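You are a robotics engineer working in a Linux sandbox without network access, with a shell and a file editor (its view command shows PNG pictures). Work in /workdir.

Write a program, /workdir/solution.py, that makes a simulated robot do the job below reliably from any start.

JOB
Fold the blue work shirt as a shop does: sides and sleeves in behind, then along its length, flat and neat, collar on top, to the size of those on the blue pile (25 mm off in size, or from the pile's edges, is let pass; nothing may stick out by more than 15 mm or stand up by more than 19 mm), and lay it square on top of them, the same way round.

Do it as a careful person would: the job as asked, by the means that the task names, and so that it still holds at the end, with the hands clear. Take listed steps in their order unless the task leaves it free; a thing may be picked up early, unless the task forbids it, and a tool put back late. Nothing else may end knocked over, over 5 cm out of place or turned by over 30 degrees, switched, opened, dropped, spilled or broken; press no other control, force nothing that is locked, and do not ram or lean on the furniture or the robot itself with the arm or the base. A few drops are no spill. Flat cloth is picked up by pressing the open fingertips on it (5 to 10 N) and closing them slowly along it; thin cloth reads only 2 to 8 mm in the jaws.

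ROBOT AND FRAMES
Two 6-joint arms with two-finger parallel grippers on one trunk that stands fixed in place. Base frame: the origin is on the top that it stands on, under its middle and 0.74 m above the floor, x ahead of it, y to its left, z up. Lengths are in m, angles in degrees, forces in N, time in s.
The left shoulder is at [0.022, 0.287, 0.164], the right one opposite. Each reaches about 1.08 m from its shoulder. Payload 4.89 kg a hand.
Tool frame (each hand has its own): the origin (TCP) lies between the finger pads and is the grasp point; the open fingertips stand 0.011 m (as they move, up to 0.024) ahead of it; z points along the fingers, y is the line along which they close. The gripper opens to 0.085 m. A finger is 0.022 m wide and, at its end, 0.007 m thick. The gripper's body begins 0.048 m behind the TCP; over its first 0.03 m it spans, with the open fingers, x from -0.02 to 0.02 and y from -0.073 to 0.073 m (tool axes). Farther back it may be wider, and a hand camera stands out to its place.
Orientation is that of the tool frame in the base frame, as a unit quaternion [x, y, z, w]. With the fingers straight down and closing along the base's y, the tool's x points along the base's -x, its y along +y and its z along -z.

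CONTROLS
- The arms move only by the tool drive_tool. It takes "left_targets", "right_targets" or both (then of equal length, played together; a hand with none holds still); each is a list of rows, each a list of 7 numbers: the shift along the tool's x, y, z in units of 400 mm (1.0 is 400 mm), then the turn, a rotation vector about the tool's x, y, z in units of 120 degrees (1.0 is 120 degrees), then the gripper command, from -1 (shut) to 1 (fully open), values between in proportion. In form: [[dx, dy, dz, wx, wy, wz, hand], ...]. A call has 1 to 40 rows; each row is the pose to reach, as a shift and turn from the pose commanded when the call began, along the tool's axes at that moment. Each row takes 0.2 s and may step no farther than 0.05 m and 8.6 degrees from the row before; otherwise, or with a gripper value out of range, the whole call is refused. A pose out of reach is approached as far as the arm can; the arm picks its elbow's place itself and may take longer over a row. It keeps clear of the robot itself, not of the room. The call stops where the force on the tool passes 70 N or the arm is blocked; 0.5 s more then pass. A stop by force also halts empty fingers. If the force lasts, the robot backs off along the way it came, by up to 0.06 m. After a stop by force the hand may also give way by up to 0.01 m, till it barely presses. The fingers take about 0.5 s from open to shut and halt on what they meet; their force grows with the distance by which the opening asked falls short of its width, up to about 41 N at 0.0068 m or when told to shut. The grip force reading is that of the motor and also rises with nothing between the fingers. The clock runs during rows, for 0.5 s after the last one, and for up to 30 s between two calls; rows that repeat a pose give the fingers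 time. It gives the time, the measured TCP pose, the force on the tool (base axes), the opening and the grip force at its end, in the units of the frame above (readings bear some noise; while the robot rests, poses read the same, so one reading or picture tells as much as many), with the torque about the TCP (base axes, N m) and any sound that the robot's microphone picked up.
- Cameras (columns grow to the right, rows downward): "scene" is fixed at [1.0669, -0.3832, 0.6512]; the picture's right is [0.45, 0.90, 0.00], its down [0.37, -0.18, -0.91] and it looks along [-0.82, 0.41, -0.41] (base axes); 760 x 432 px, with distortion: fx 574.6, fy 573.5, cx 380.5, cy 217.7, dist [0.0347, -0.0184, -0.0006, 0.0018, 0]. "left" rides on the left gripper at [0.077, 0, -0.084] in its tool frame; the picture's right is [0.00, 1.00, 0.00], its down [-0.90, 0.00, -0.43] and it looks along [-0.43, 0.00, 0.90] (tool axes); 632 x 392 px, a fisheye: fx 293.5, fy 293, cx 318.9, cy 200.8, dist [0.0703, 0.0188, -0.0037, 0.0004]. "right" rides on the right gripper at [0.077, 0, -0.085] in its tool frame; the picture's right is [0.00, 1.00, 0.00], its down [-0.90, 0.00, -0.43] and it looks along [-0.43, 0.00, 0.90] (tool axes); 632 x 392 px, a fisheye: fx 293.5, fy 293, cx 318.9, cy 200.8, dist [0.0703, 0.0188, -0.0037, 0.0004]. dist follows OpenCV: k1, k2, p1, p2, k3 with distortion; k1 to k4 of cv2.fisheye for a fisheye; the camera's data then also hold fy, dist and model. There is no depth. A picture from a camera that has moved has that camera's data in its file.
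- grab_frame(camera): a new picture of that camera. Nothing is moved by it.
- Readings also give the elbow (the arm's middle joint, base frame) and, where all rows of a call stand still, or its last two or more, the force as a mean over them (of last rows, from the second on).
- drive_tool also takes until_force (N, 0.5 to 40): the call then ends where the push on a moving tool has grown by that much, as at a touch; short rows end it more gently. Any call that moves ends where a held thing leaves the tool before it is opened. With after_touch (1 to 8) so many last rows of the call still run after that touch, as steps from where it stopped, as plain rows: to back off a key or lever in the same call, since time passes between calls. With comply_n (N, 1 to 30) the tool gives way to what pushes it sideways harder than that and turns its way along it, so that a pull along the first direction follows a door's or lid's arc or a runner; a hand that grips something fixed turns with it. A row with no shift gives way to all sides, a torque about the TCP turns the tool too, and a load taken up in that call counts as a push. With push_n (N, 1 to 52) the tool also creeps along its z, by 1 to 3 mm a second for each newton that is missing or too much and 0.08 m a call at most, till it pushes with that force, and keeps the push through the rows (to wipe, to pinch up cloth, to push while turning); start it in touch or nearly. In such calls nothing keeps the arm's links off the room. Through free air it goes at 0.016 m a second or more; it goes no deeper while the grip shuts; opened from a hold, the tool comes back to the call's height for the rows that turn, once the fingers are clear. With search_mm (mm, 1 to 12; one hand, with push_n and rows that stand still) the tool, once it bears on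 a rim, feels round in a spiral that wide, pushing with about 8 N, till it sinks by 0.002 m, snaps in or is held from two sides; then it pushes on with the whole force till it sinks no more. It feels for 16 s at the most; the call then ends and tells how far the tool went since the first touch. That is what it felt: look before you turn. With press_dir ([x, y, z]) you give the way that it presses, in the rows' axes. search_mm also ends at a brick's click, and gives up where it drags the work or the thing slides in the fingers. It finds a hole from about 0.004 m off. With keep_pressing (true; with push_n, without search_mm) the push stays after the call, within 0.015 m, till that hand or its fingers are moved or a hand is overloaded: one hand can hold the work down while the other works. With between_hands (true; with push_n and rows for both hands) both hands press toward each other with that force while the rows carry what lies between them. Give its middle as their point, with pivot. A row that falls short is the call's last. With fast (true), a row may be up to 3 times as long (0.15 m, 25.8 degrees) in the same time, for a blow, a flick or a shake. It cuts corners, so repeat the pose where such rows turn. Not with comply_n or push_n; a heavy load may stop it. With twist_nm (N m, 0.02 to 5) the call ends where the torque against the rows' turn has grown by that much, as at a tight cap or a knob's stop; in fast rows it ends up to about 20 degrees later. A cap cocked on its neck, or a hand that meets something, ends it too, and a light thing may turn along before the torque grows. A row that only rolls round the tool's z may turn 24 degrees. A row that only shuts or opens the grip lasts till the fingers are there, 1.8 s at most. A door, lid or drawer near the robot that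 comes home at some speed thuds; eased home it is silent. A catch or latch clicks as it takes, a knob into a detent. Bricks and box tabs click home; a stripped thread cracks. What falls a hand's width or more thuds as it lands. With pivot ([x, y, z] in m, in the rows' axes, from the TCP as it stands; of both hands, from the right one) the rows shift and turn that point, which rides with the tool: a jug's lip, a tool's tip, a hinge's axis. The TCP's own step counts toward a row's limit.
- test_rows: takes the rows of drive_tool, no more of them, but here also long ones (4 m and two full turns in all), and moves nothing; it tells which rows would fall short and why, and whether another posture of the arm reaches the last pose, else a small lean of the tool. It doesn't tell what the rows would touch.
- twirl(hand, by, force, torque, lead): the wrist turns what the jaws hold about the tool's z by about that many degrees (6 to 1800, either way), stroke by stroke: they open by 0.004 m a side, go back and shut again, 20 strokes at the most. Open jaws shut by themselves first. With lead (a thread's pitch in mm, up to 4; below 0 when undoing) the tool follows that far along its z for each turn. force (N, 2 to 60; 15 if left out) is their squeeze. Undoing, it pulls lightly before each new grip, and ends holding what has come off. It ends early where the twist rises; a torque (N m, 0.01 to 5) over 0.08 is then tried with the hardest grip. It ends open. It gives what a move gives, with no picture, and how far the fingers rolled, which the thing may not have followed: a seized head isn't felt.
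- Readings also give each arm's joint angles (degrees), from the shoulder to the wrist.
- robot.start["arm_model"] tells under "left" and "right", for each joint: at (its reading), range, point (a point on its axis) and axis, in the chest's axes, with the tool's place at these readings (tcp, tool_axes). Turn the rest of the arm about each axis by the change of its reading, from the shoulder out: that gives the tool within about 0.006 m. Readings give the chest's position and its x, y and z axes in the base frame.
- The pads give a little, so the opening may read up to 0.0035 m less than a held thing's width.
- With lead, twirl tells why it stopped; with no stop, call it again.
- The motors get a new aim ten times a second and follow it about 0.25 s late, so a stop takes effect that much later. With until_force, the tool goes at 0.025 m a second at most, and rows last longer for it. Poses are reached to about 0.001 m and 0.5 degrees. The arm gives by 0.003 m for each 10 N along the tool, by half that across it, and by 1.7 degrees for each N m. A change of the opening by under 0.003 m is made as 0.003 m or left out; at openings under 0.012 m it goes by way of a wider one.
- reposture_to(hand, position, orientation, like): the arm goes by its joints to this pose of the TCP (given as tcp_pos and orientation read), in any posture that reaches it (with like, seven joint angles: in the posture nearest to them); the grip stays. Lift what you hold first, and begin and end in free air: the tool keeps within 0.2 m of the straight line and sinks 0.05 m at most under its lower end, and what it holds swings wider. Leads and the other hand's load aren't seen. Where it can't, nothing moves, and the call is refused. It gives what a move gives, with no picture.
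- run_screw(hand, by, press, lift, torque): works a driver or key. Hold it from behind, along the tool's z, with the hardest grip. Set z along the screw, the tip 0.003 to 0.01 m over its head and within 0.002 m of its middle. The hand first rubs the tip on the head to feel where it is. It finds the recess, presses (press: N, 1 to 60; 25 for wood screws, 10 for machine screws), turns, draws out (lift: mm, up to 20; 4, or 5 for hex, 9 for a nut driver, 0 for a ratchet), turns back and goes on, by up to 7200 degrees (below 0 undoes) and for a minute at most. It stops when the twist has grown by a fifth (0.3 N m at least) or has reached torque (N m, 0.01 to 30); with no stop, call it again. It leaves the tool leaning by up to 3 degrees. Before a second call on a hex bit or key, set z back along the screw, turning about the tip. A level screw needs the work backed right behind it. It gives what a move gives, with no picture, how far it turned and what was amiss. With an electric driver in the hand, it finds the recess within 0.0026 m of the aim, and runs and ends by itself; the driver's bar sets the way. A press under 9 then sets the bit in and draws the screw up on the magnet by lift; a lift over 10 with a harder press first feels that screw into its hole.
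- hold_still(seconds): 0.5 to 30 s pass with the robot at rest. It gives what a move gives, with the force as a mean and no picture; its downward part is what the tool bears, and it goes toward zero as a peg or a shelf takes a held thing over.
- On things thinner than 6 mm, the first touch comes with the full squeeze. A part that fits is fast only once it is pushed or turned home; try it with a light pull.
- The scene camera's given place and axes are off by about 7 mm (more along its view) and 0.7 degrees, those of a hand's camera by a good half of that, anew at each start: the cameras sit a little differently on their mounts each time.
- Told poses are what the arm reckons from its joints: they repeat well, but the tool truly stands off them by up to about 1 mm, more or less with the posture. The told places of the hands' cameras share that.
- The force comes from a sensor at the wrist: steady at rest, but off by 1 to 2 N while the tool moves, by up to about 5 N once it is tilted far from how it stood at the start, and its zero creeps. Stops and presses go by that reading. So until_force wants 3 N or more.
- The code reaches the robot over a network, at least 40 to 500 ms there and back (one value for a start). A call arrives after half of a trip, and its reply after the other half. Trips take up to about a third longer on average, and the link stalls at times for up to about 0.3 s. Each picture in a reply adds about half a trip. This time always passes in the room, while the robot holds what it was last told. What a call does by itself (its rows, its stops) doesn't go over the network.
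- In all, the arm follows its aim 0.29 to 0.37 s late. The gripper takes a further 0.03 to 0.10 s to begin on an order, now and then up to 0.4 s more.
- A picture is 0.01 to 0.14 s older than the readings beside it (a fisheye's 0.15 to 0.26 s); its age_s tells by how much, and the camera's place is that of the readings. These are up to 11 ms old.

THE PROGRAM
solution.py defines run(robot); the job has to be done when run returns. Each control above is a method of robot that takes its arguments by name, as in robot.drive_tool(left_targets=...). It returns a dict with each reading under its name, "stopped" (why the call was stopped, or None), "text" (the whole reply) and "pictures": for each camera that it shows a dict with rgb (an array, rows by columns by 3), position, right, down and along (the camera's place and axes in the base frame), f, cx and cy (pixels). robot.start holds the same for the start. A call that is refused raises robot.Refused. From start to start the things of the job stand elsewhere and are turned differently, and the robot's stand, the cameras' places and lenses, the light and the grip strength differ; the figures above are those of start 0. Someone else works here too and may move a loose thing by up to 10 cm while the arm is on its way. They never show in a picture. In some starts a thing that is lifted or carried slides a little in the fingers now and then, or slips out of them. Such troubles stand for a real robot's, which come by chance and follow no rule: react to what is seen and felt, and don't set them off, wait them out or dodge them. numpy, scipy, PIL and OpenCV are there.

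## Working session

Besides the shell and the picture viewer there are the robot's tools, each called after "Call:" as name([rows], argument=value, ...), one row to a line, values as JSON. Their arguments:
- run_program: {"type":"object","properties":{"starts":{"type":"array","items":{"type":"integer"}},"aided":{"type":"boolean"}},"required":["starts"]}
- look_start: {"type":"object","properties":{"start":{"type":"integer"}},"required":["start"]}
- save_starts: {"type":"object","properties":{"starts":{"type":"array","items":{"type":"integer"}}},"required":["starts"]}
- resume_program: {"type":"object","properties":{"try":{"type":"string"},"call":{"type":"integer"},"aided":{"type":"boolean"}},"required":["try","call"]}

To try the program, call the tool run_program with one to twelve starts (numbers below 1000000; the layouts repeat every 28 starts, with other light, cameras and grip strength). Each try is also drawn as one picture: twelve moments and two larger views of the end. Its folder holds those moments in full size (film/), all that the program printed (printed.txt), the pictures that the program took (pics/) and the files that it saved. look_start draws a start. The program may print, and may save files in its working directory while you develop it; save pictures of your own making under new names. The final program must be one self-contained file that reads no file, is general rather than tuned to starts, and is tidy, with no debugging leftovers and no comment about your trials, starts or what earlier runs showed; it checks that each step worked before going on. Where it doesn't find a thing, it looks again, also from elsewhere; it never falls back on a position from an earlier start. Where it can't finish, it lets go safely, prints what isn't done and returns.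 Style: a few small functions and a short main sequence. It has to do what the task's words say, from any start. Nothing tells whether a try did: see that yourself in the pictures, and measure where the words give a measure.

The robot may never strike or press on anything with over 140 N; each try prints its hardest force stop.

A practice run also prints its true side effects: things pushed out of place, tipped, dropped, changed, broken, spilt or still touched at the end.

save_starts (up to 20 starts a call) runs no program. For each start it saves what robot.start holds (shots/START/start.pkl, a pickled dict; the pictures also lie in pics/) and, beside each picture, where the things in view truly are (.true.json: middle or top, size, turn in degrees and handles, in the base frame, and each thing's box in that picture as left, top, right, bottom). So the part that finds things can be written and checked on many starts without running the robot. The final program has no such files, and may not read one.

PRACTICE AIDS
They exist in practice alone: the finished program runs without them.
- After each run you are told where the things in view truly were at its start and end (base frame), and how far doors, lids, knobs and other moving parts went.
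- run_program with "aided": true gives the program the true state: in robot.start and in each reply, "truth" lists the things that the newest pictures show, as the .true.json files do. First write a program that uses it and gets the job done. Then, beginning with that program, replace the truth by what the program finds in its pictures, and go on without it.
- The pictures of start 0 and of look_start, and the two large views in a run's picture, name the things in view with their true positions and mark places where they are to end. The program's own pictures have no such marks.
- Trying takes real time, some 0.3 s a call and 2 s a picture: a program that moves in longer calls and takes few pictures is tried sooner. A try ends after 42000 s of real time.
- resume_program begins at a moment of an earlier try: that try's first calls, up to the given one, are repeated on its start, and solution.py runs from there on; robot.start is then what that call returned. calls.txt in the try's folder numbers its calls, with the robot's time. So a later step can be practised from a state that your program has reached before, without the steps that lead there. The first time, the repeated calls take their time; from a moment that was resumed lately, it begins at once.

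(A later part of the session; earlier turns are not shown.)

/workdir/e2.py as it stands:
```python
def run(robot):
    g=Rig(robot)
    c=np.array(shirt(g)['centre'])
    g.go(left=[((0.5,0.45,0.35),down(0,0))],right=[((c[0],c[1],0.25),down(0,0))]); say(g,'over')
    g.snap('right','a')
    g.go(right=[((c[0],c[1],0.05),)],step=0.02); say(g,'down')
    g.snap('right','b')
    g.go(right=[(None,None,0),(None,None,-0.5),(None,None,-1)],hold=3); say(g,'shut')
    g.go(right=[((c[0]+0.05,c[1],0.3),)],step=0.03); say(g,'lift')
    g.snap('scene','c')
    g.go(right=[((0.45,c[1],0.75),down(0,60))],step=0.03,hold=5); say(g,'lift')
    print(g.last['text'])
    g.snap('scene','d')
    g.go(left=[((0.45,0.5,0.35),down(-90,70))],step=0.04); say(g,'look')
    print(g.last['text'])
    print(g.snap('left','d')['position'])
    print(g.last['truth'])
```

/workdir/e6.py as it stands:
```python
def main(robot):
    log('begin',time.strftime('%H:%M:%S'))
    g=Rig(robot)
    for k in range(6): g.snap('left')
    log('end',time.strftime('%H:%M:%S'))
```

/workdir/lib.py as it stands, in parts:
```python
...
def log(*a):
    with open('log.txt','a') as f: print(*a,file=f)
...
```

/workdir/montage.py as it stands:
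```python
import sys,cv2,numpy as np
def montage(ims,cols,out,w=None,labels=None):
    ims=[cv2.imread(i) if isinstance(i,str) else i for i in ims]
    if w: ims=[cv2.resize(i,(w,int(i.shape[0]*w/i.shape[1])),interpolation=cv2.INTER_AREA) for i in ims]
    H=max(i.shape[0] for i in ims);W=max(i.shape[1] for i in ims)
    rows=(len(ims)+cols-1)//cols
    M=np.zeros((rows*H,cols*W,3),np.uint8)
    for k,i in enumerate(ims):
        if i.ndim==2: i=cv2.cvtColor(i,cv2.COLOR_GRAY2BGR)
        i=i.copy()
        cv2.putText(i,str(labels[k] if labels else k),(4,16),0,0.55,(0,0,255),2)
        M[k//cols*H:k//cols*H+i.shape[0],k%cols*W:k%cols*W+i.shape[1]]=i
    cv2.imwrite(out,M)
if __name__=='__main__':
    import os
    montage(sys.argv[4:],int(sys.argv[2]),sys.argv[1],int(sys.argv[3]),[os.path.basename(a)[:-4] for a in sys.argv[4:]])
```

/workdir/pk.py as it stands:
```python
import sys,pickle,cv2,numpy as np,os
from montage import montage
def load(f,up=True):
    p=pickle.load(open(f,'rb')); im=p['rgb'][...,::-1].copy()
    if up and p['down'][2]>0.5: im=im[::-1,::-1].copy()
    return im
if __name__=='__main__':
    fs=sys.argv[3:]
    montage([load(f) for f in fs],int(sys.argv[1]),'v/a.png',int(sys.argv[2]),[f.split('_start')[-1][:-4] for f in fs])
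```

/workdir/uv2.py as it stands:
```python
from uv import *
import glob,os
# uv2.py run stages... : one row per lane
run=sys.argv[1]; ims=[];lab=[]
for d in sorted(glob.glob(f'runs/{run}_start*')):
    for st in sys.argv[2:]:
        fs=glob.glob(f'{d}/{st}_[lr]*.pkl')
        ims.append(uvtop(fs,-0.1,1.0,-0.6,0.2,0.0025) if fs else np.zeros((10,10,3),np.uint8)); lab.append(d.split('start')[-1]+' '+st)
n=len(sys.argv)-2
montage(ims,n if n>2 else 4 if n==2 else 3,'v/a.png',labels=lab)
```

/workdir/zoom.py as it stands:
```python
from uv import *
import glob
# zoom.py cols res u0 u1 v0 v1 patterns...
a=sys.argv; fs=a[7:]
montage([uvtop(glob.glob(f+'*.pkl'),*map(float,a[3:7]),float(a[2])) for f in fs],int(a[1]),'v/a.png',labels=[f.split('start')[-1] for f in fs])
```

```bash
cd /workdir; python3 uv2.py 013 d a b c e; ls runs/013_start1 runs/013_start8; cat runs/013_start8/log.txt
```

```text
runs/013_start1:
a_left.pkl
a_right.pkl
b_left.pkl
b_right.pkl
c_left.pkl
c_right.pkl
calls.txt
d_left.pkl
e_left.pkl
e_right.pkl
f_left.pkl
film
film.png
g_left.pkl
g_right.pkl
g_scene.pkl
h0_left.pkl
h0near_left.pkl
h1_right.pkl
h1near_right.pkl
ha_scene.pkl
hb_scene.pkl
hc_scene.pkl
heap_right.pkl
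log.txt
pics
printed.txt
solution.py

runs/013_start8:
a_left.pkl
a_right.pkl
b_left.pkl
b_right.pkl
c_left.pkl
c_right.pkl
calls.txt
d_left.pkl
e_left.pkl
e_right.pkl
f_left.pkl
film
film.png
g_left.pkl
g_right.pkl
g_scene.pkl
h0_left.pkl
h0near_left.pkl
h1_right.pkl
h1near_right.pkl
ha_scene.pkl
hb_scene.pkl
hc_scene.pkl
heap_right.pkl
log.txt
pics
printed.txt
solution.py
lane 5
pushed t 6.1 wall 8 | l [0.684, 0.3494, 0.1504] w0.0852 F[0.0, -0.2, 0.4] | r [0.6152, -0.3245, 0.2814] w0.0852 F[0.3, 0.3, -0.3] 
    heap [[0.299, -0.041, 0.055], [0.389, -0.057, 0.002], [0.32, -0.054, 0.001], [0.359, 0.083, 0.001]] [0.327, 0.002, 0.004] 0.13
g1 t 14.0 wall 47 | l [0.5796, 0.5298, 0.45] w0.0852 F[-0.2, -1.1, 0.3] | r [0.306, -0.0312, 0.0986] w0.0052 F[-0.4, 0.8, 0.6] 
up t 19.5 wall 133 | l [0.5796, 0.5298, 0.45] w0.0852 F[-0.3, -1.1, 0.1] | r [0.42, 0.0404, 0.9989] w0.0052 F[-1.1, 2.5, -2.7] 
    h0 [[0.491, 0.077, 0.912], [0.549, 0.139, 0.711], [0.414, 0.106, 0.526], [0.414, 0.143, 0.74]] [0.464, 0.109, 0.693] 0.08
    h0near [[0.491, 0.077, 0.913], [0.55, 0.137, 0.711], [0.418, 0.107, 0.526], [0.415, 0.144, 0.741]] [0.464, 0.108, 0.693] 0.08
h0 took t 25.6 wall 220 | l [0.414, 0.0963, 0.5459] w0.0023 F[-0.1, -1.2, -0.2] | r [0.4202, 0.0406, 0.9994] w0.0052 F[-0.1, 2.6, -2.2] 
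k 2 L 0.45748005421001686
swapped t 32.3 wall 337 | l [0.4203, 0.0798, 1.0003] w0.0023 F[3.3, -2.6, -2.2] | r [0.5799, -0.4101, 0.4501] w0.0852 F[-0.2, 1.3, 0.7] 
    h1 [[0.453, 0.114, 0.273], [0.477, 0.072, 0.504], [0.432, 0.065, 0.979], [0.492, -0.004, 0.409]] [0.514, 0.105, 0.772] 0.06
    h1near [[0.454, 0.125, 0.274], [0.475, 0.078, 0.504], [0.432, 0.065, 0.979], [0.491, 0.004, 0.409]] [0.517, 0.105, 0.773] 0.06
h1 took t 38.2 wall 439 | l [0.4204, 0.0798, 1.0002] w0.0023 F[3.5, -2.0, -2.6] | r [0.4543, 0.1238, 0.2928] w0.0016 F[0.2, 1.6, 0.7] 
k 0 L 0.7092096143378969
dlaid t 49.3 wall 620 | l [0.505, 0.2722, 0.4802] w0.0852 F[-0.2, -0.1, -0.3] | r [0.1725, 0.0382, 0.1003] w0.0016 F[0.4, 0.2, -0.9] 
    d [[0.174, 0.036, 0.065], [0.543, 0.139, 0.002], [0.668, 0.552, 0.052], [0.619, 0.012, 0.003]] [0.73, 0.355, 0.027] 0.43
   uw [[0.148, 0.347, 0.065], [0.482, 0.159, 0.002], [0.863, 0.363, 0.052], [0.446, 0.016, 0.003], [0.767, 0.18, 0.027]] 0.11
   fit scale 0.92
at t 53.1 wall 674 | l [0.6884, 0.1648, 0.0276] w0.0248 F[-0.8, -0.3, 1.1] | r [0.1725, 0.0383, 0.1004] w0.0016 F[0.4, 0.4, -1.1] 
pinched t 59.9 wall 779 | l [0.6889, 0.1649, 0.0261] w0.0032 F[0.5, -1.8, 6.5] | r [0.1725, 0.0383, 0.1004] w0.0016 F[0.3, 0.2, -0.9] 
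hang t 63.9 wall 834 | l [0.8482, 0.1066, 0.5361] w0.002 F[0.7, -0.1, -1.1] | r [0.463, -0.279, 0.5403] w0.0016 F[0.6, 0.4, -1.0] 
    ha [[0.464, -0.28, 0.505], [0.488, -0.293, 0.06], [0.861, 0.094, -0.05], [0.875, 0.057, 0.366]] [0.923, 0.146, 0.325] 0.14
laid t 69.0 wall 904 | l [0.523, 0.4312, 0.0322] w0.002 F[0.6, -1.8, 2.1] | r [0.1374, 0.0456, 0.0354] w0.0016 F[0.8, 0.1, 0.0] 
released t 73.8 wall 931 | l [0.4701, 0.266, 0.5571] w0.0852 F[0.0, 0.2, 0.0] | r [0.2859, -0.0604, 0.5403] w0.0848 F[0.1, 0.4, -0.9] 
    a [[0.129, 0.037, 0.008], [0.42, -0.231, -0.08], [0.805, 0.166, -0.175], [0.612, 0.301, 0.012]] [0.708, 0.357, 0.002] 0.67
    a [[0.129, 0.037, 0.008], [0.42, -0.231, -0.08], [0.805, 0.166, -0.175], [0.612, 0.301, 0.012]] [0.708, 0.357, 0.002] 0.67
   uw [[0.117, 0.38, 0.008], [0.134, -0.015, -0.08], [0.687, -0.007, -0.175], [0.646, 0.225, 0.012], [0.753, 0.197, 0.002]] 0.032
   fit scale 0.988
at t 78.3 wall 946 | l [0.7801, 0.2335, 0.026] w0.0252 F[-1.9, 0.4, 5.3] | r [0.3765, -0.1747, 0.0282] w0.0256 F[-0.1, -0.1, 0.0] 
pinched t 80.8 wall 984 | l [0.7809, 0.2328, 0.0259] w0.002 F[-0.5, -0.5, 7.2] | r [0.3765, -0.1749, 0.0267] w0.0016 F[0.8, -0.5, 8.4] 
hang t 84.4 wall 1023 | l [0.8605, 0.1358, 0.4959] w0.002 F[-0.1, -1.0, -0.7] | r [0.4677, -0.2853, 0.4964] w0.0016 F[0.5, 0.9, -1.0] 
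    hb [[0.412, -0.29, 0.151], [0.483, -0.313, 0.352], [0.87, 0.087, 0.247], [0.738, 0.104, 0.023]] [0.902, 0.13, 0.339] 0.18
laid t 89.2 wall 1069 | l [0.4934, 0.4732, 0.0344] w0.002 F[0.3, -1.7, 1.1] | r [0.1009, 0.0525, 0.035] w0.0016 F[1.1, 0.1, 0.1] 
released t 94.0 wall 1086 | l [0.4738, 0.2637, 0.5595] w0.0852 F[-0.8, -1.3, 0.5] | r [0.2894, -0.0611, 0.5384] w0.0852 F[-0.1, 0.8, -0.2] 
    b [[0.281, -0.177, 0.002], [0.19, -0.037, 0.024], [0.639, 0.288, 0.006], [0.734, 0.084, -0.001]] [0.618, 0.397, 0.002] 0.62
    b [[0.281, -0.177, 0.002], [0.19, -0.037, 0.024], [0.639, 0.288, 0.006], [0.734, 0.084, -0.001]] [0.618, 0.397, 0.002] 0.62
   uw [[0.074, 0.121, 0.002], [0.108, 0.284, 0.024], [0.655, 0.197, 0.006], [0.578, -0.015, -0.001], [0.718, 0.289, 0.002]] 0.037
   fit scale 1.004
side {'right': (-0.195, 0.025), 'left': (-0.26999999999999996, 0.5274)}
at t 98.5 wall 1098 | l [0.7092, 0.1185, 0.0268] w0.0256 F[-1.5, 0.9, 5.0] | r [0.28, -0.1544, 0.0271] w0.0248 F[-0.2, -0.2, 2.4] 
pinched t 100.7 wall 1127 | l [0.7097, 0.1185, 0.0271] w0.002 F[-1.0, -0.5, 7.0] | r [0.2803, -0.1543, 0.027] w0.0016 F[-0.1, -0.1, 5.8] 
side t 105.3 wall 1188 | l [0.5317, 0.3191, 0.0309] w0.002 F[0.3, -0.5, 0.7] | r [0.2017, -0.0655, 0.0314] w0.0016 F[1.2, 0.8, -0.8] 
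released t 110.2 wall 1217 | l [0.4668, 0.2621, 0.5566] w0.0852 F[-0.9, -0.6, 0.3] | r [0.2858, -0.0604, 0.5373] w0.0852 F[0.4, 0.8, -0.5] 
    c [[0.218, -0.114, 0.024], [0.19, -0.039, 0.015], [0.63, 0.294, 0.007], [0.583, 0.292, 0.036]] [0.617, 0.401, 0.002] 0.44
    c [[0.218, -0.114, 0.024], [0.19, -0.039, 0.015], [0.63, 0.294, 0.007], [0.583, 0.292, 0.036]] [0.617, 0.401, 0.002] 0.44
   uw [[0.074, 0.21, 0.024], [0.107, 0.283, 0.015], [0.653, 0.207, 0.007], [0.619, 0.239, 0.036], [0.72, 0.292, 0.002]] 0.046
at t 115.1 wall 1235 | l [0.5134, 0.4589, 0.0291] w0.0252 F[-1.1, 0.0, 4.5] | r [0.6645, 0.2864, 0.0306] w0.0256 F[-0.4, -0.6, 4.6] 
pinched t 121.9 wall 1512 | l [0.5137, 0.4588, 0.029] w0.0036 F[0.4, -1.1, 6.4] | r [0.665, 0.2869, 0.0303] w0.004 F[-0.4, 0.8, 7.4] 
length t 128.3 wall 1779 | l [0.0959, 0.0956, 0.0425] w0.0032 F[-0.4, -0.5, 0.6] | r [0.2454, -0.0758, 0.0391] w0.0036 F[2.0, 2.1, 4.7] 
released t 133.0 wall 1835 | l [0.4748, 0.2654, 0.558] w0.0852 F[-0.9, -0.6, -0.1] | r [0.2852, -0.0562, 0.5368] w0.0852 F[0.2, 0.3, -0.8] 
    e [[0.211, -0.133, 0.014], [0.178, -0.05, 0.015], [0.246, 0.016, 0.01], [0.273, 0.017, 0.005]] [0.143, 0.042, 0.019] 0.25
    e [[0.211, -0.133, 0.014], [0.178, -0.05, 0.015], [0.246, 0.016, 0.01], [0.273, 0.017, 0.005]] [0.143, 0.042, 0.019] 0.25
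   uw [[0.055, 0.202, 0.014], [0.091, 0.284, 0.015], [0.185, 0.282, 0.01], [0.205, 0.264, 0.005], [0.131, 0.374, 0.019]] 0.055
pushed t 141.6 wall 1849 | l [0.8115, 0.4678, 0.1445] w0.0852 F[-0.5, -1.1, 0.6] | r [0.2853, -0.0559, 0.5376] w0.0852 F[0.2, 0.5, -0.9] 
    f [[0.211, -0.133, 0.014], [0.178, -0.05, 0.015], [0.246, 0.016, 0.01], [0.273, 0.017, 0.005]] [0.143, 0.042, 0.019] 0.25
   uw [[0.055, 0.202, 0.014], [0.091, 0.284, 0.015], [0.185, 0.282, 0.01], [0.205, 0.264, 0.005], [0.131, 0.374, 0.019]] 0.055
pile []
at t 149.1 wall 1859 | l [0.3199, 0.3413, 0.0406] w0.0449 F[-0.4, -0.6, 0.4] | r [0.4639, 0.1756, 0.0365] w0.0449 F[0.2, 0.0, -0.4] 
pinched t 151.1 wall 1863 | l [0.3201, 0.3413, 0.0335] w0.0 F[-1.0, -0.5, 0.5] | r [0.4637, 0.1758, 0.0268] w0.0 F[0.0, -0.2, -0.3] 
carried t 156.5 wall 1872 | l [0.6194, 0.5572, 0.4705] w0.0 F[-0.7, -0.3, -0.2] | r [0.4597, 0.4058, 0.4704] w0.0 F[-0.7, 1.0, -0.1] 
    hc [[0.211, -0.133, 0.014], [0.178, -0.05, 0.015], [0.246, 0.016, 0.01], [0.273, 0.017, 0.005]] [0.143, 0.042, 0.019] 0.25
placed t 161.5 wall 1880 | l [0.8725, 0.2951, 0.0799] w0.0 F[-1.1, 0.3, -0.3] | r [0.715, 0.144, 0.0801] w0.0 F[0.2, 1.0, -0.5] 
released t 166.5 wall 1884 | l [0.4697, 0.2623, 0.5601] w0.0852 F[-1.2, -0.6, 0.5] | r [0.2865, -0.0618, 0.5398] w0.0848 F[0.6, 0.6, -0.3] 
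    g [[0.211, -0.133, 0.014], [0.178, -0.05, 0.015], [0.246, 0.016, 0.01], [0.273, 0.017, 0.005]] [0.143, 0.042, 0.019] 0.25
    g [[0.211, -0.133, 0.014], [0.178, -0.05, 0.015], [0.246, 0.016, 0.01], [0.273, 0.017, 0.005]] [0.143, 0.042, 0.019] 0.25
   uw [[0.055, 0.202, 0.014], [0.091, 0.284, 0.015], [0.185, 0.282, 0.01], [0.205, 0.264, 0.005], [0.131, 0.374, 0.019]] 0.055
    g [[0.211, -0.133, 0.014], [0.178, -0.05, 0.015], [0.246, 0.016, 0.01], [0.273, 0.017, 0.005]] [0.143, 0.042, 0.019] 0.25
```

View /workdir/v/a.png

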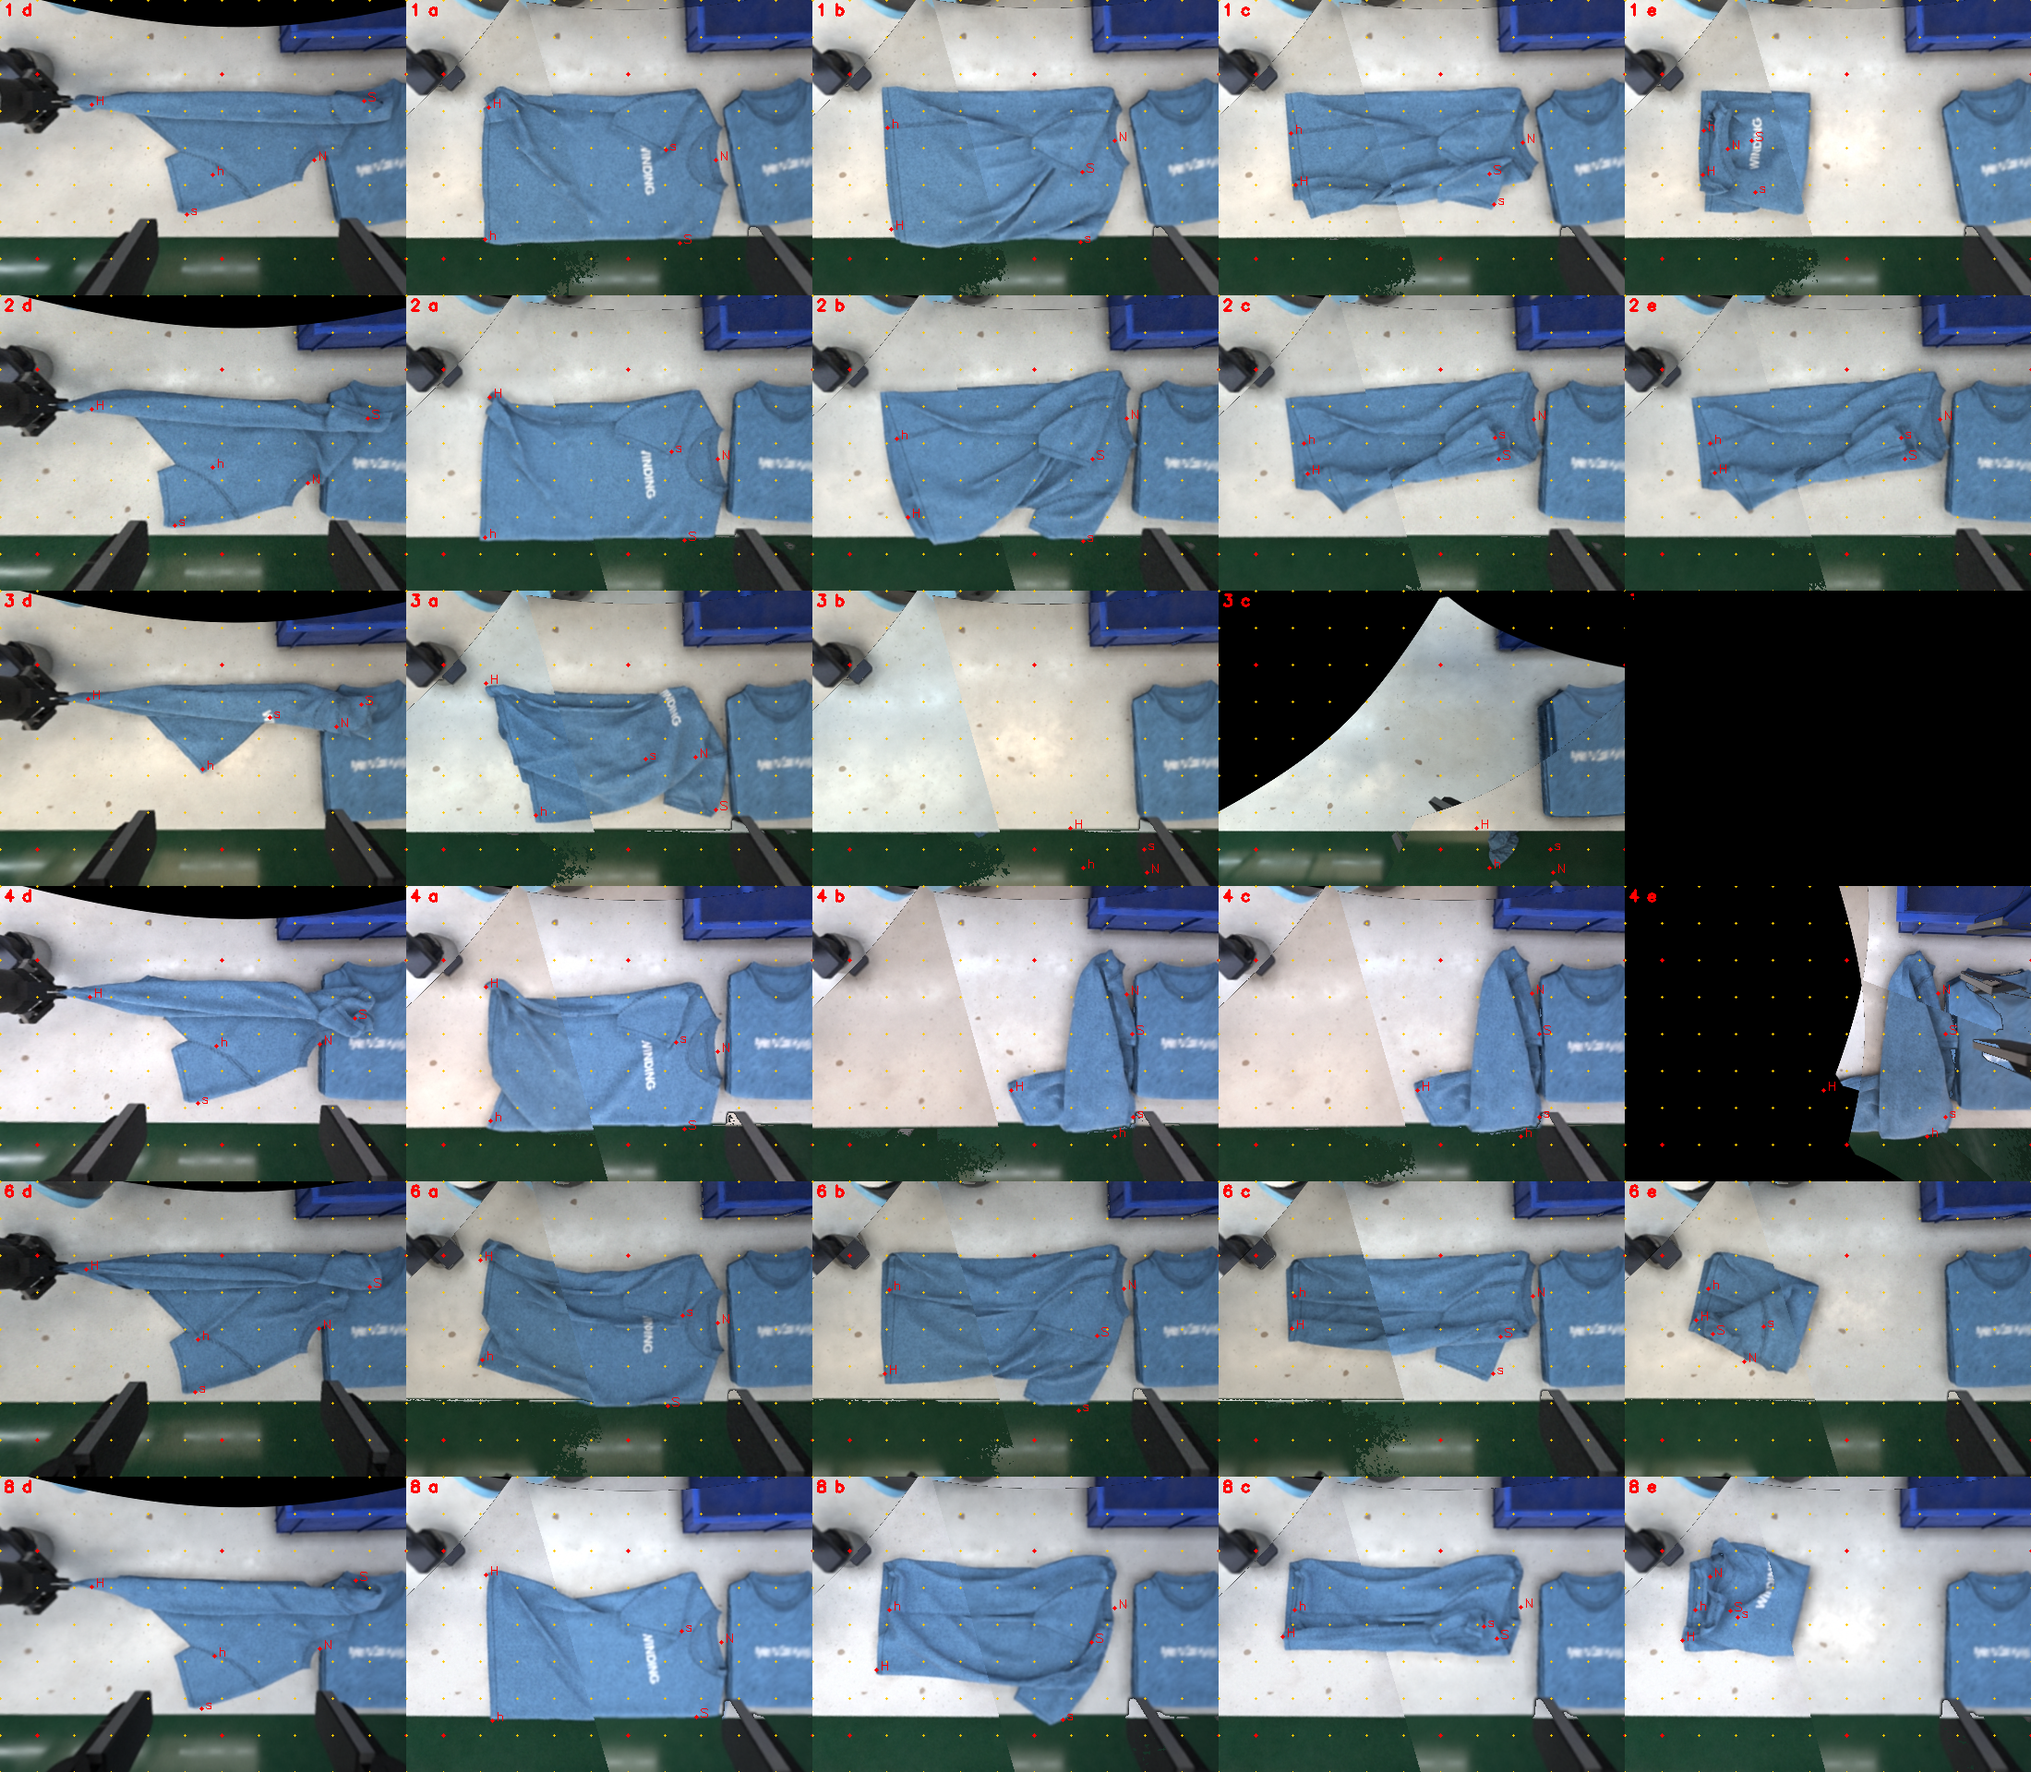

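View /workdir/start0/pics/000_scene.png

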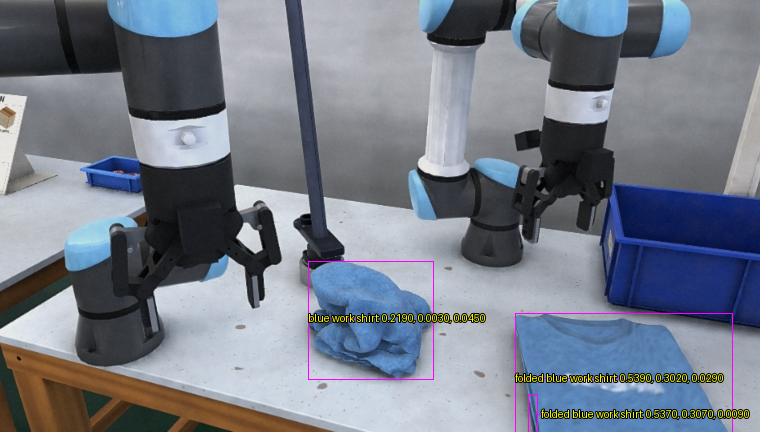

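```bash
cd /workdir; which gcc cc g++ clang tcc rustc go; python3 -c "import numba" ; python3 -c "import mujoco"; python3 zoom.py 3 0.0012 0.0 0.8 -0.5 0.05 runs/013_start1/a_l runs/013_start1/b_l runs/013_start1/c_l runs/013_start6/b_l runs/013_start6/c_l runs/013_start6/c2_l runs/013_start8/b_l runs/013_start8/c_l runs/013_start1/e_l; python3 -c "
import pickle
p=pickle.load(open('runs/013_start1/e_left.pkl','rb'))
for t in p['truth']: print(t)
"; cat runs/013_start1/calls.txt | cut -c1-200 | head -80
```

```text
{'name': 'blue work shirt', 'centre': [0.336, 0.009, 0.017], 'corners': [[0.111, 0.041, 0.01], [0.348, -0.186, 0.002], [0.528, -0.004, 0.028], [0.326, 0.238, 0.003]], 'top_z': 0.066, 'own_corners': [[0.273, -0.115, 0.01], [0.19, -0.028, 0.005], [0.301, 0.043, 0.005], [0.407, -0.049, 0.038]], 'lies_open': 0.28, 'neck': [0.27, -0.017, 0.025]}
1 7.0 s drive_tool
2 12.3 s drive_tool
3 12.5 s grab_frame
4 14.6 s drive_tool
5 20.0 s drive_tool
6 20.2 s grab_frame
7 22.6 s drive_tool
8 22.9 s grab_frame
9 25.6 s drive_tool
10 32.8 s drive_tool
11 33.0 s grab_frame
12 35.8 s drive_tool
13 36.0 s grab_frame
14 39.3 s drive_tool
15 48.6 s drive_tool
16 50.2 s drive_tool
17 50.5 s grab_frame
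18 53.9 s drive_tool
19 56.4 s drive_tool
20 60.3 s drive_tool
21 60.5 s grab_frame
22 65.4 s drive_tool
23 70.2 s drive_tool
24 70.4 s grab_frame
25 70.7 s grab_frame
26 74.7 s drive_tool
27 77.3 s drive_tool
28 80.9 s drive_tool
29 81.1 s grab_frame
30 85.8 s drive_tool
31 90.6 s drive_tool
32 90.8 s grab_frame
33 91.1 s grab_frame
34 95.2 s drive_tool
35 97.6 s drive_tool
36 101.0 s drive_tool
37 105.9 s drive_tool
38 106.1 s grab_frame
39 106.3 s grab_frame
40 111.0 s drive_tool
41 117.8 s drive_tool
42 124.2 s drive_tool
43 128.8 s drive_tool
44 129.0 s grab_frame
45 129.3 s grab_frame
46 137.3 s drive_tool
47 140.8 s drive_tool
48 141.0 s grab_frame
49 141.2 s grab_frame
50 146.5 s drive_tool
51 148.5 s drive_tool
52 153.5 s drive_tool
53 153.7 s grab_frame
54 158.6 s drive_tool
55 163.6 s drive_tool
56 163.8 s grab_frame
57 164.1 s grab_frame
58 164.3 s grab_framewhich: no gcc in (/usr/local/sbin:/usr/local/bin:/usr/sbin:/usr/bin:/sbin:/bin)
which: no cc in (/usr/local/sbin:/usr/local/bin:/usr/sbin:/usr/bin:/sbin:/bin)
which: no g++ in (/usr/local/sbin:/usr/local/bin:/usr/sbin:/usr/bin:/sbin:/bin)
which: no clang in (/usr/local/sbin:/usr/local/bin:/usr/sbin:/usr/bin:/sbin:/bin)
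which: no tcc in (/usr/local/sbin:/usr/local/bin:/usr/sbin:/usr/bin:/sbin:/bin)
which: no rustc in (/usr/local/sbin:/usr/local/bin:/usr/sbin:/usr/bin:/sbin:/bin)
which: no go in (/usr/local/sbin:/usr/local/bin:/usr/sbin:/usr/bin:/sbin:/bin)
Traceback (most recent call last):
  File "<string>", line 1, in <module>
    import numba
ModuleNotFoundError: No module named 'numba'
```

View /workdir/v/a.png

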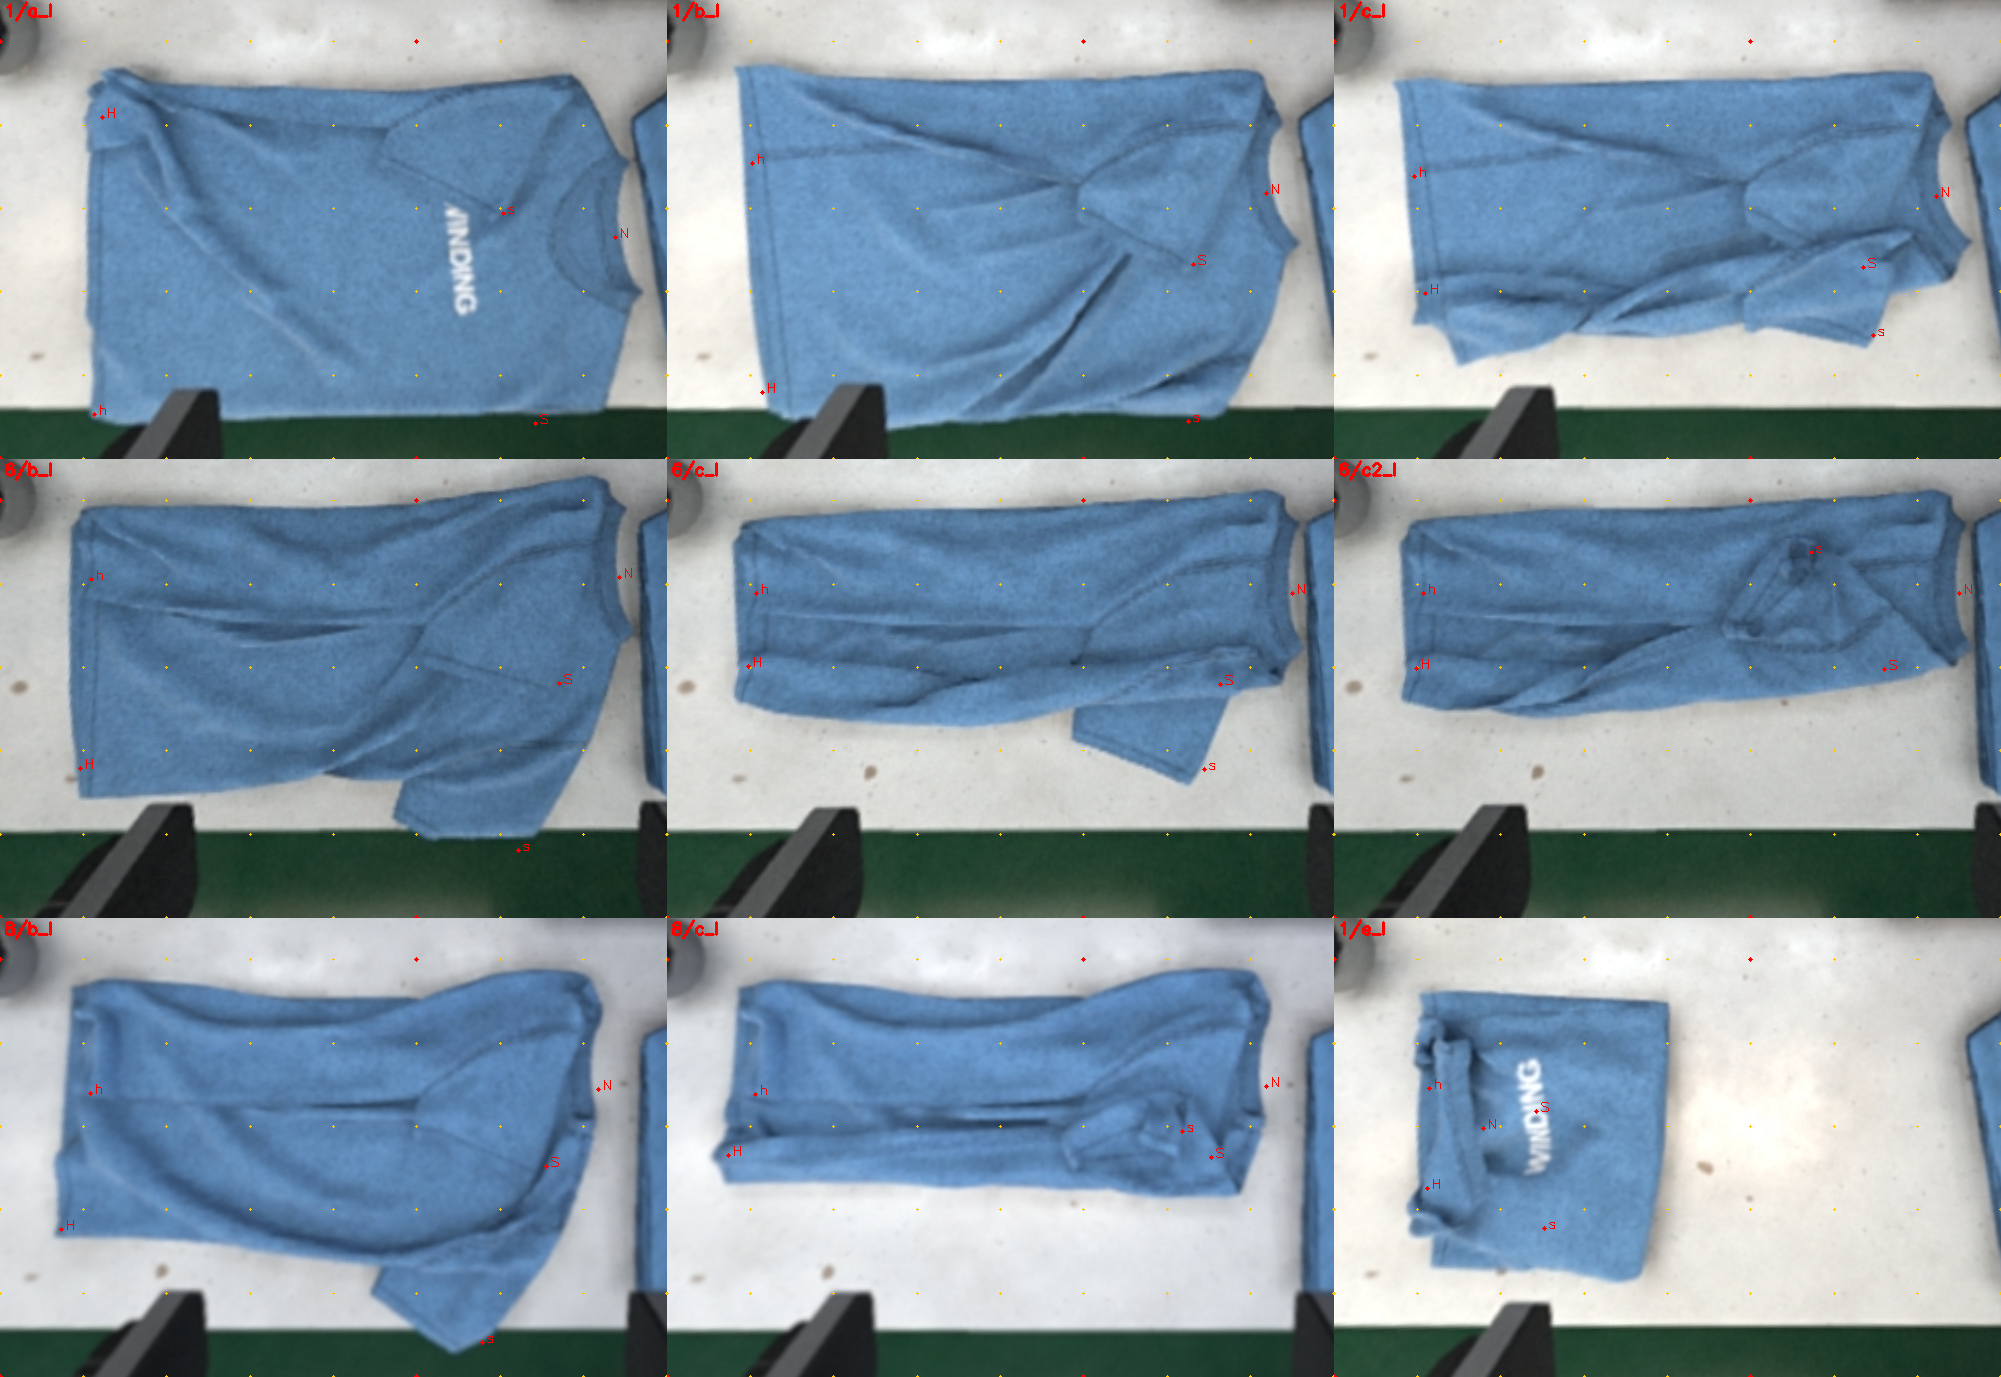

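```bash
cd /workdir; python3 - <<'E'
import glob,re
for f in sorted(glob.glob('runs/*/log.txt')):
    L=open(f).read().split('\n'); out=[]
    for i,l in enumerate(L):
        if l.startswith('pinched'):
            at=[x for x in L[:i] if x.startswith('at')]
            nx=[x for x in L[i+1:] if ' wall ' in x]
            w=lambda s:re.findall(r' w([\d.]+) ',s)
            z=re.findall(r', ([\d.]+)\] w',l); F=re.findall(r', ([-\d.]+)\](?: \||\s*$)',l)
            if at:
                for k in range(2):
                    if float(z[k])<0.06: out.append(f"{'lr'[k]}{float(w(at[-1])[k])*1000:.0f}>{float(w(l)[k])*1000:.1f}>{float(w(nx[0])[k])*1000 if nx else 0:.1f}(z{float(z[k])*1000:.1f})")
                out.append(';')
    print(f[5:-8],*out)
E
grep -n "def pinch" -A14 e2.py e3.py e4.py e5.py e6.py | head -80; ls runs/003_start1 runs/004_start0 runs/010_start3 runs/011_start5 runs/006_start1
```

```text
009_start13
009_start17
009_start2
009_start4
009_start7
009_start8
010_start3
011_start5
012_start1 l40>4.6>3.8(z26.5) ; l40>3.2>2.4(z26.2) r40>5.3>4.9(z27.1) ;
012_start2 l30>3.5>3.5(z26.3) ; l30>3.2>3.2(z26.4) r30>2.9>2.9(z26.0) ;
012_start3 l50>4.3>4.3(z27.2) ; l50>7.0>3.1(z28.3) r50>3.5>3.5(z26.3) ;
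012_start4 l40>3.9>3.6(z26.4) ; l40>3.6>3.3(z26.3) r40>4.5>3.9(z26.9) ;
012_start6 l34>4.8>3.6(z39.0) ; l30>2.9>2.9(z26.3) r30>3.6>3.1(z28.8) ;
012_start8 l50>2.9>2.9(z25.9) ; l50>3.2>3.2(z26.2) r50>6.0>5.2(z30.8) ;
013_start1 l30>2.4>2.1(z26.2) ; l30>2.1>2.1(z26.2) r30>2.1>2.1(z27.2) ; l30>2.4>2.4(z26.8) r30>2.4>2.4(z26.0) ; l30>3.5>3.5(z27.9) r31>7.3>3.2(z29.1) ; l44>0.0>0.0(z33.7) r44>0.0>0.0(z32.1) ;
013_start2 l40>4.9>4.3(z26.2) ; l40>4.9>4.3(z26.3) r40>2.3>2.3(z27.3) ; l40>3.5>3.5(z26.2) r40>2.3>2.3(z25.2) ; ;
013_start3 l25>3.9>2.3(z27.9) ; l26>3.9>2.7(z27.2) r25>0.0>0.0(z23.7) ; ; l33>33.1>35.1(z33.3) ; ;
013_start4 l30>2.1>2.1(z26.3) ; l30>2.7>2.7(z26.3) r30>0.0>0.0(z25.0) ; l30>0.0>0.0(z59.7) r30>0.0>0.0(z40.7) ; ; ;
013_start6 l40>4.3>4.1(z26.0) ; l40>4.3>4.1(z26.4) r40>4.1>3.6(z26.4) ; l40>4.3>4.1(z26.4) r40>4.8>4.8(z26.1) ; l40>2.9>85.2(z26.1) ; r40>2.9>2.9(z29.1) ; l46>0.0>0.0(z35.9) r46>0.0>0.0(z27.1) ;
013_start8 l25>3.2>2.0(z26.1) ; l25>2.0>2.0(z25.9) r26>1.6>1.6(z26.7) ; l26>2.0>2.0(z27.1) r25>1.6>1.6(z27.0) ; l25>3.6>3.2(z29.0) r26>4.0>3.6(z30.3) ; l45>0.0>0.0(z33.5) r45>0.0>0.0(z26.8) ;
e4.py:1:def pinch(g,h,p,yaw,w,style,z0=0.0):
e4.py-2-    R=down(near_yaw(h,p,yaw)); x,y=p[:2]
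e4.py-3-    g.go(**{h:[((x,y,0.17),R,cmd(w)),((x,y,z0+tip(w)+0.02),),((x,y,z0+tip(w)+0.003),)]},step=[0.049,0.04,0.01])
e4.py-4-    say(g,'at')
e4.py-5-    if style==0:
e4.py-6-        g.play({h:[(g.p[h],R,cmd(w))]*4+[(g.p[h],R,cmd(v)) for v in np.linspace(w,0,7)[1:]]},push_n=7)
e4.py-7-    else:
e4.py-8-        d={1:0.001,2:-0.001}[style]
e4.py-9-        g.play({h:[(np.array([x,y,z0+tip(w)+d]),R,cmd(w))]*2+[(np.array([x,y,z0+tip(v)+d+0.0003*(i%2)]),R,cmd(v)) for i,v in enumerate(np.linspace(w,0,7)[1:])]})
e4.py-10-    say(g,'pinched')
e4.py-11-def truth(g,cam,name):
e4.py-12-    r=g.r.grab_frame(camera=cam); t=[t for t in r['truth'] if t['name']=='blue work shirt']
e4.py-13-    d=dict(r['pictures'][cam]); d['truth']=r['truth']; pickle.dump(d,open(f'{name}_{cam}.pkl','wb'))
e4.py-14-    if t: print('   ',name,t[0]['own_corners'],t[0]['neck'],t[0]['lies_open']); return t[0]
e4.py-15-def lift_and_lay(g,h,tag,keep=False):
runs/003_start1:
pics

runs/004_start0:
a_left.pkl
a_right.pkl
a_scene.pkl
b_left.pkl
b_right.pkl
calls.txt
film
film.png
pics
printed.txt
solution.py

runs/006_start1:
a_right.pkl
b_right.pkl
c_scene.pkl
calls.txt
d_left.pkl
d_scene.pkl
film
film.png
pics
printed.txt
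solution.py

runs/010_start3:
calls.txt
film
film.png
log.txt
pics
printed.txt
solution.py

runs/011_start5:
calls.txt
film
film.png
log.txt
pics
printed.txt
solution.py
```

```bash
cd /workdir; python3 pk.py 4 500 runs/013_start{1,2,3,6}/h0_left.pkl runs/013_start{1,2,3,6}/h0near_left.pkl runs/013_start{1,2,3,6}/h1_right.pkl runs/013_start{1,2,3,6}/h1near_right.pkl; cp v/a.png v/b.png; python3 pk.py 3 660 runs/013_start{1,2,3,4,6,8}/ha_scene.pkl runs/013_start{1,2,8}/hb_scene.pkl
```

```text
(no output)
```

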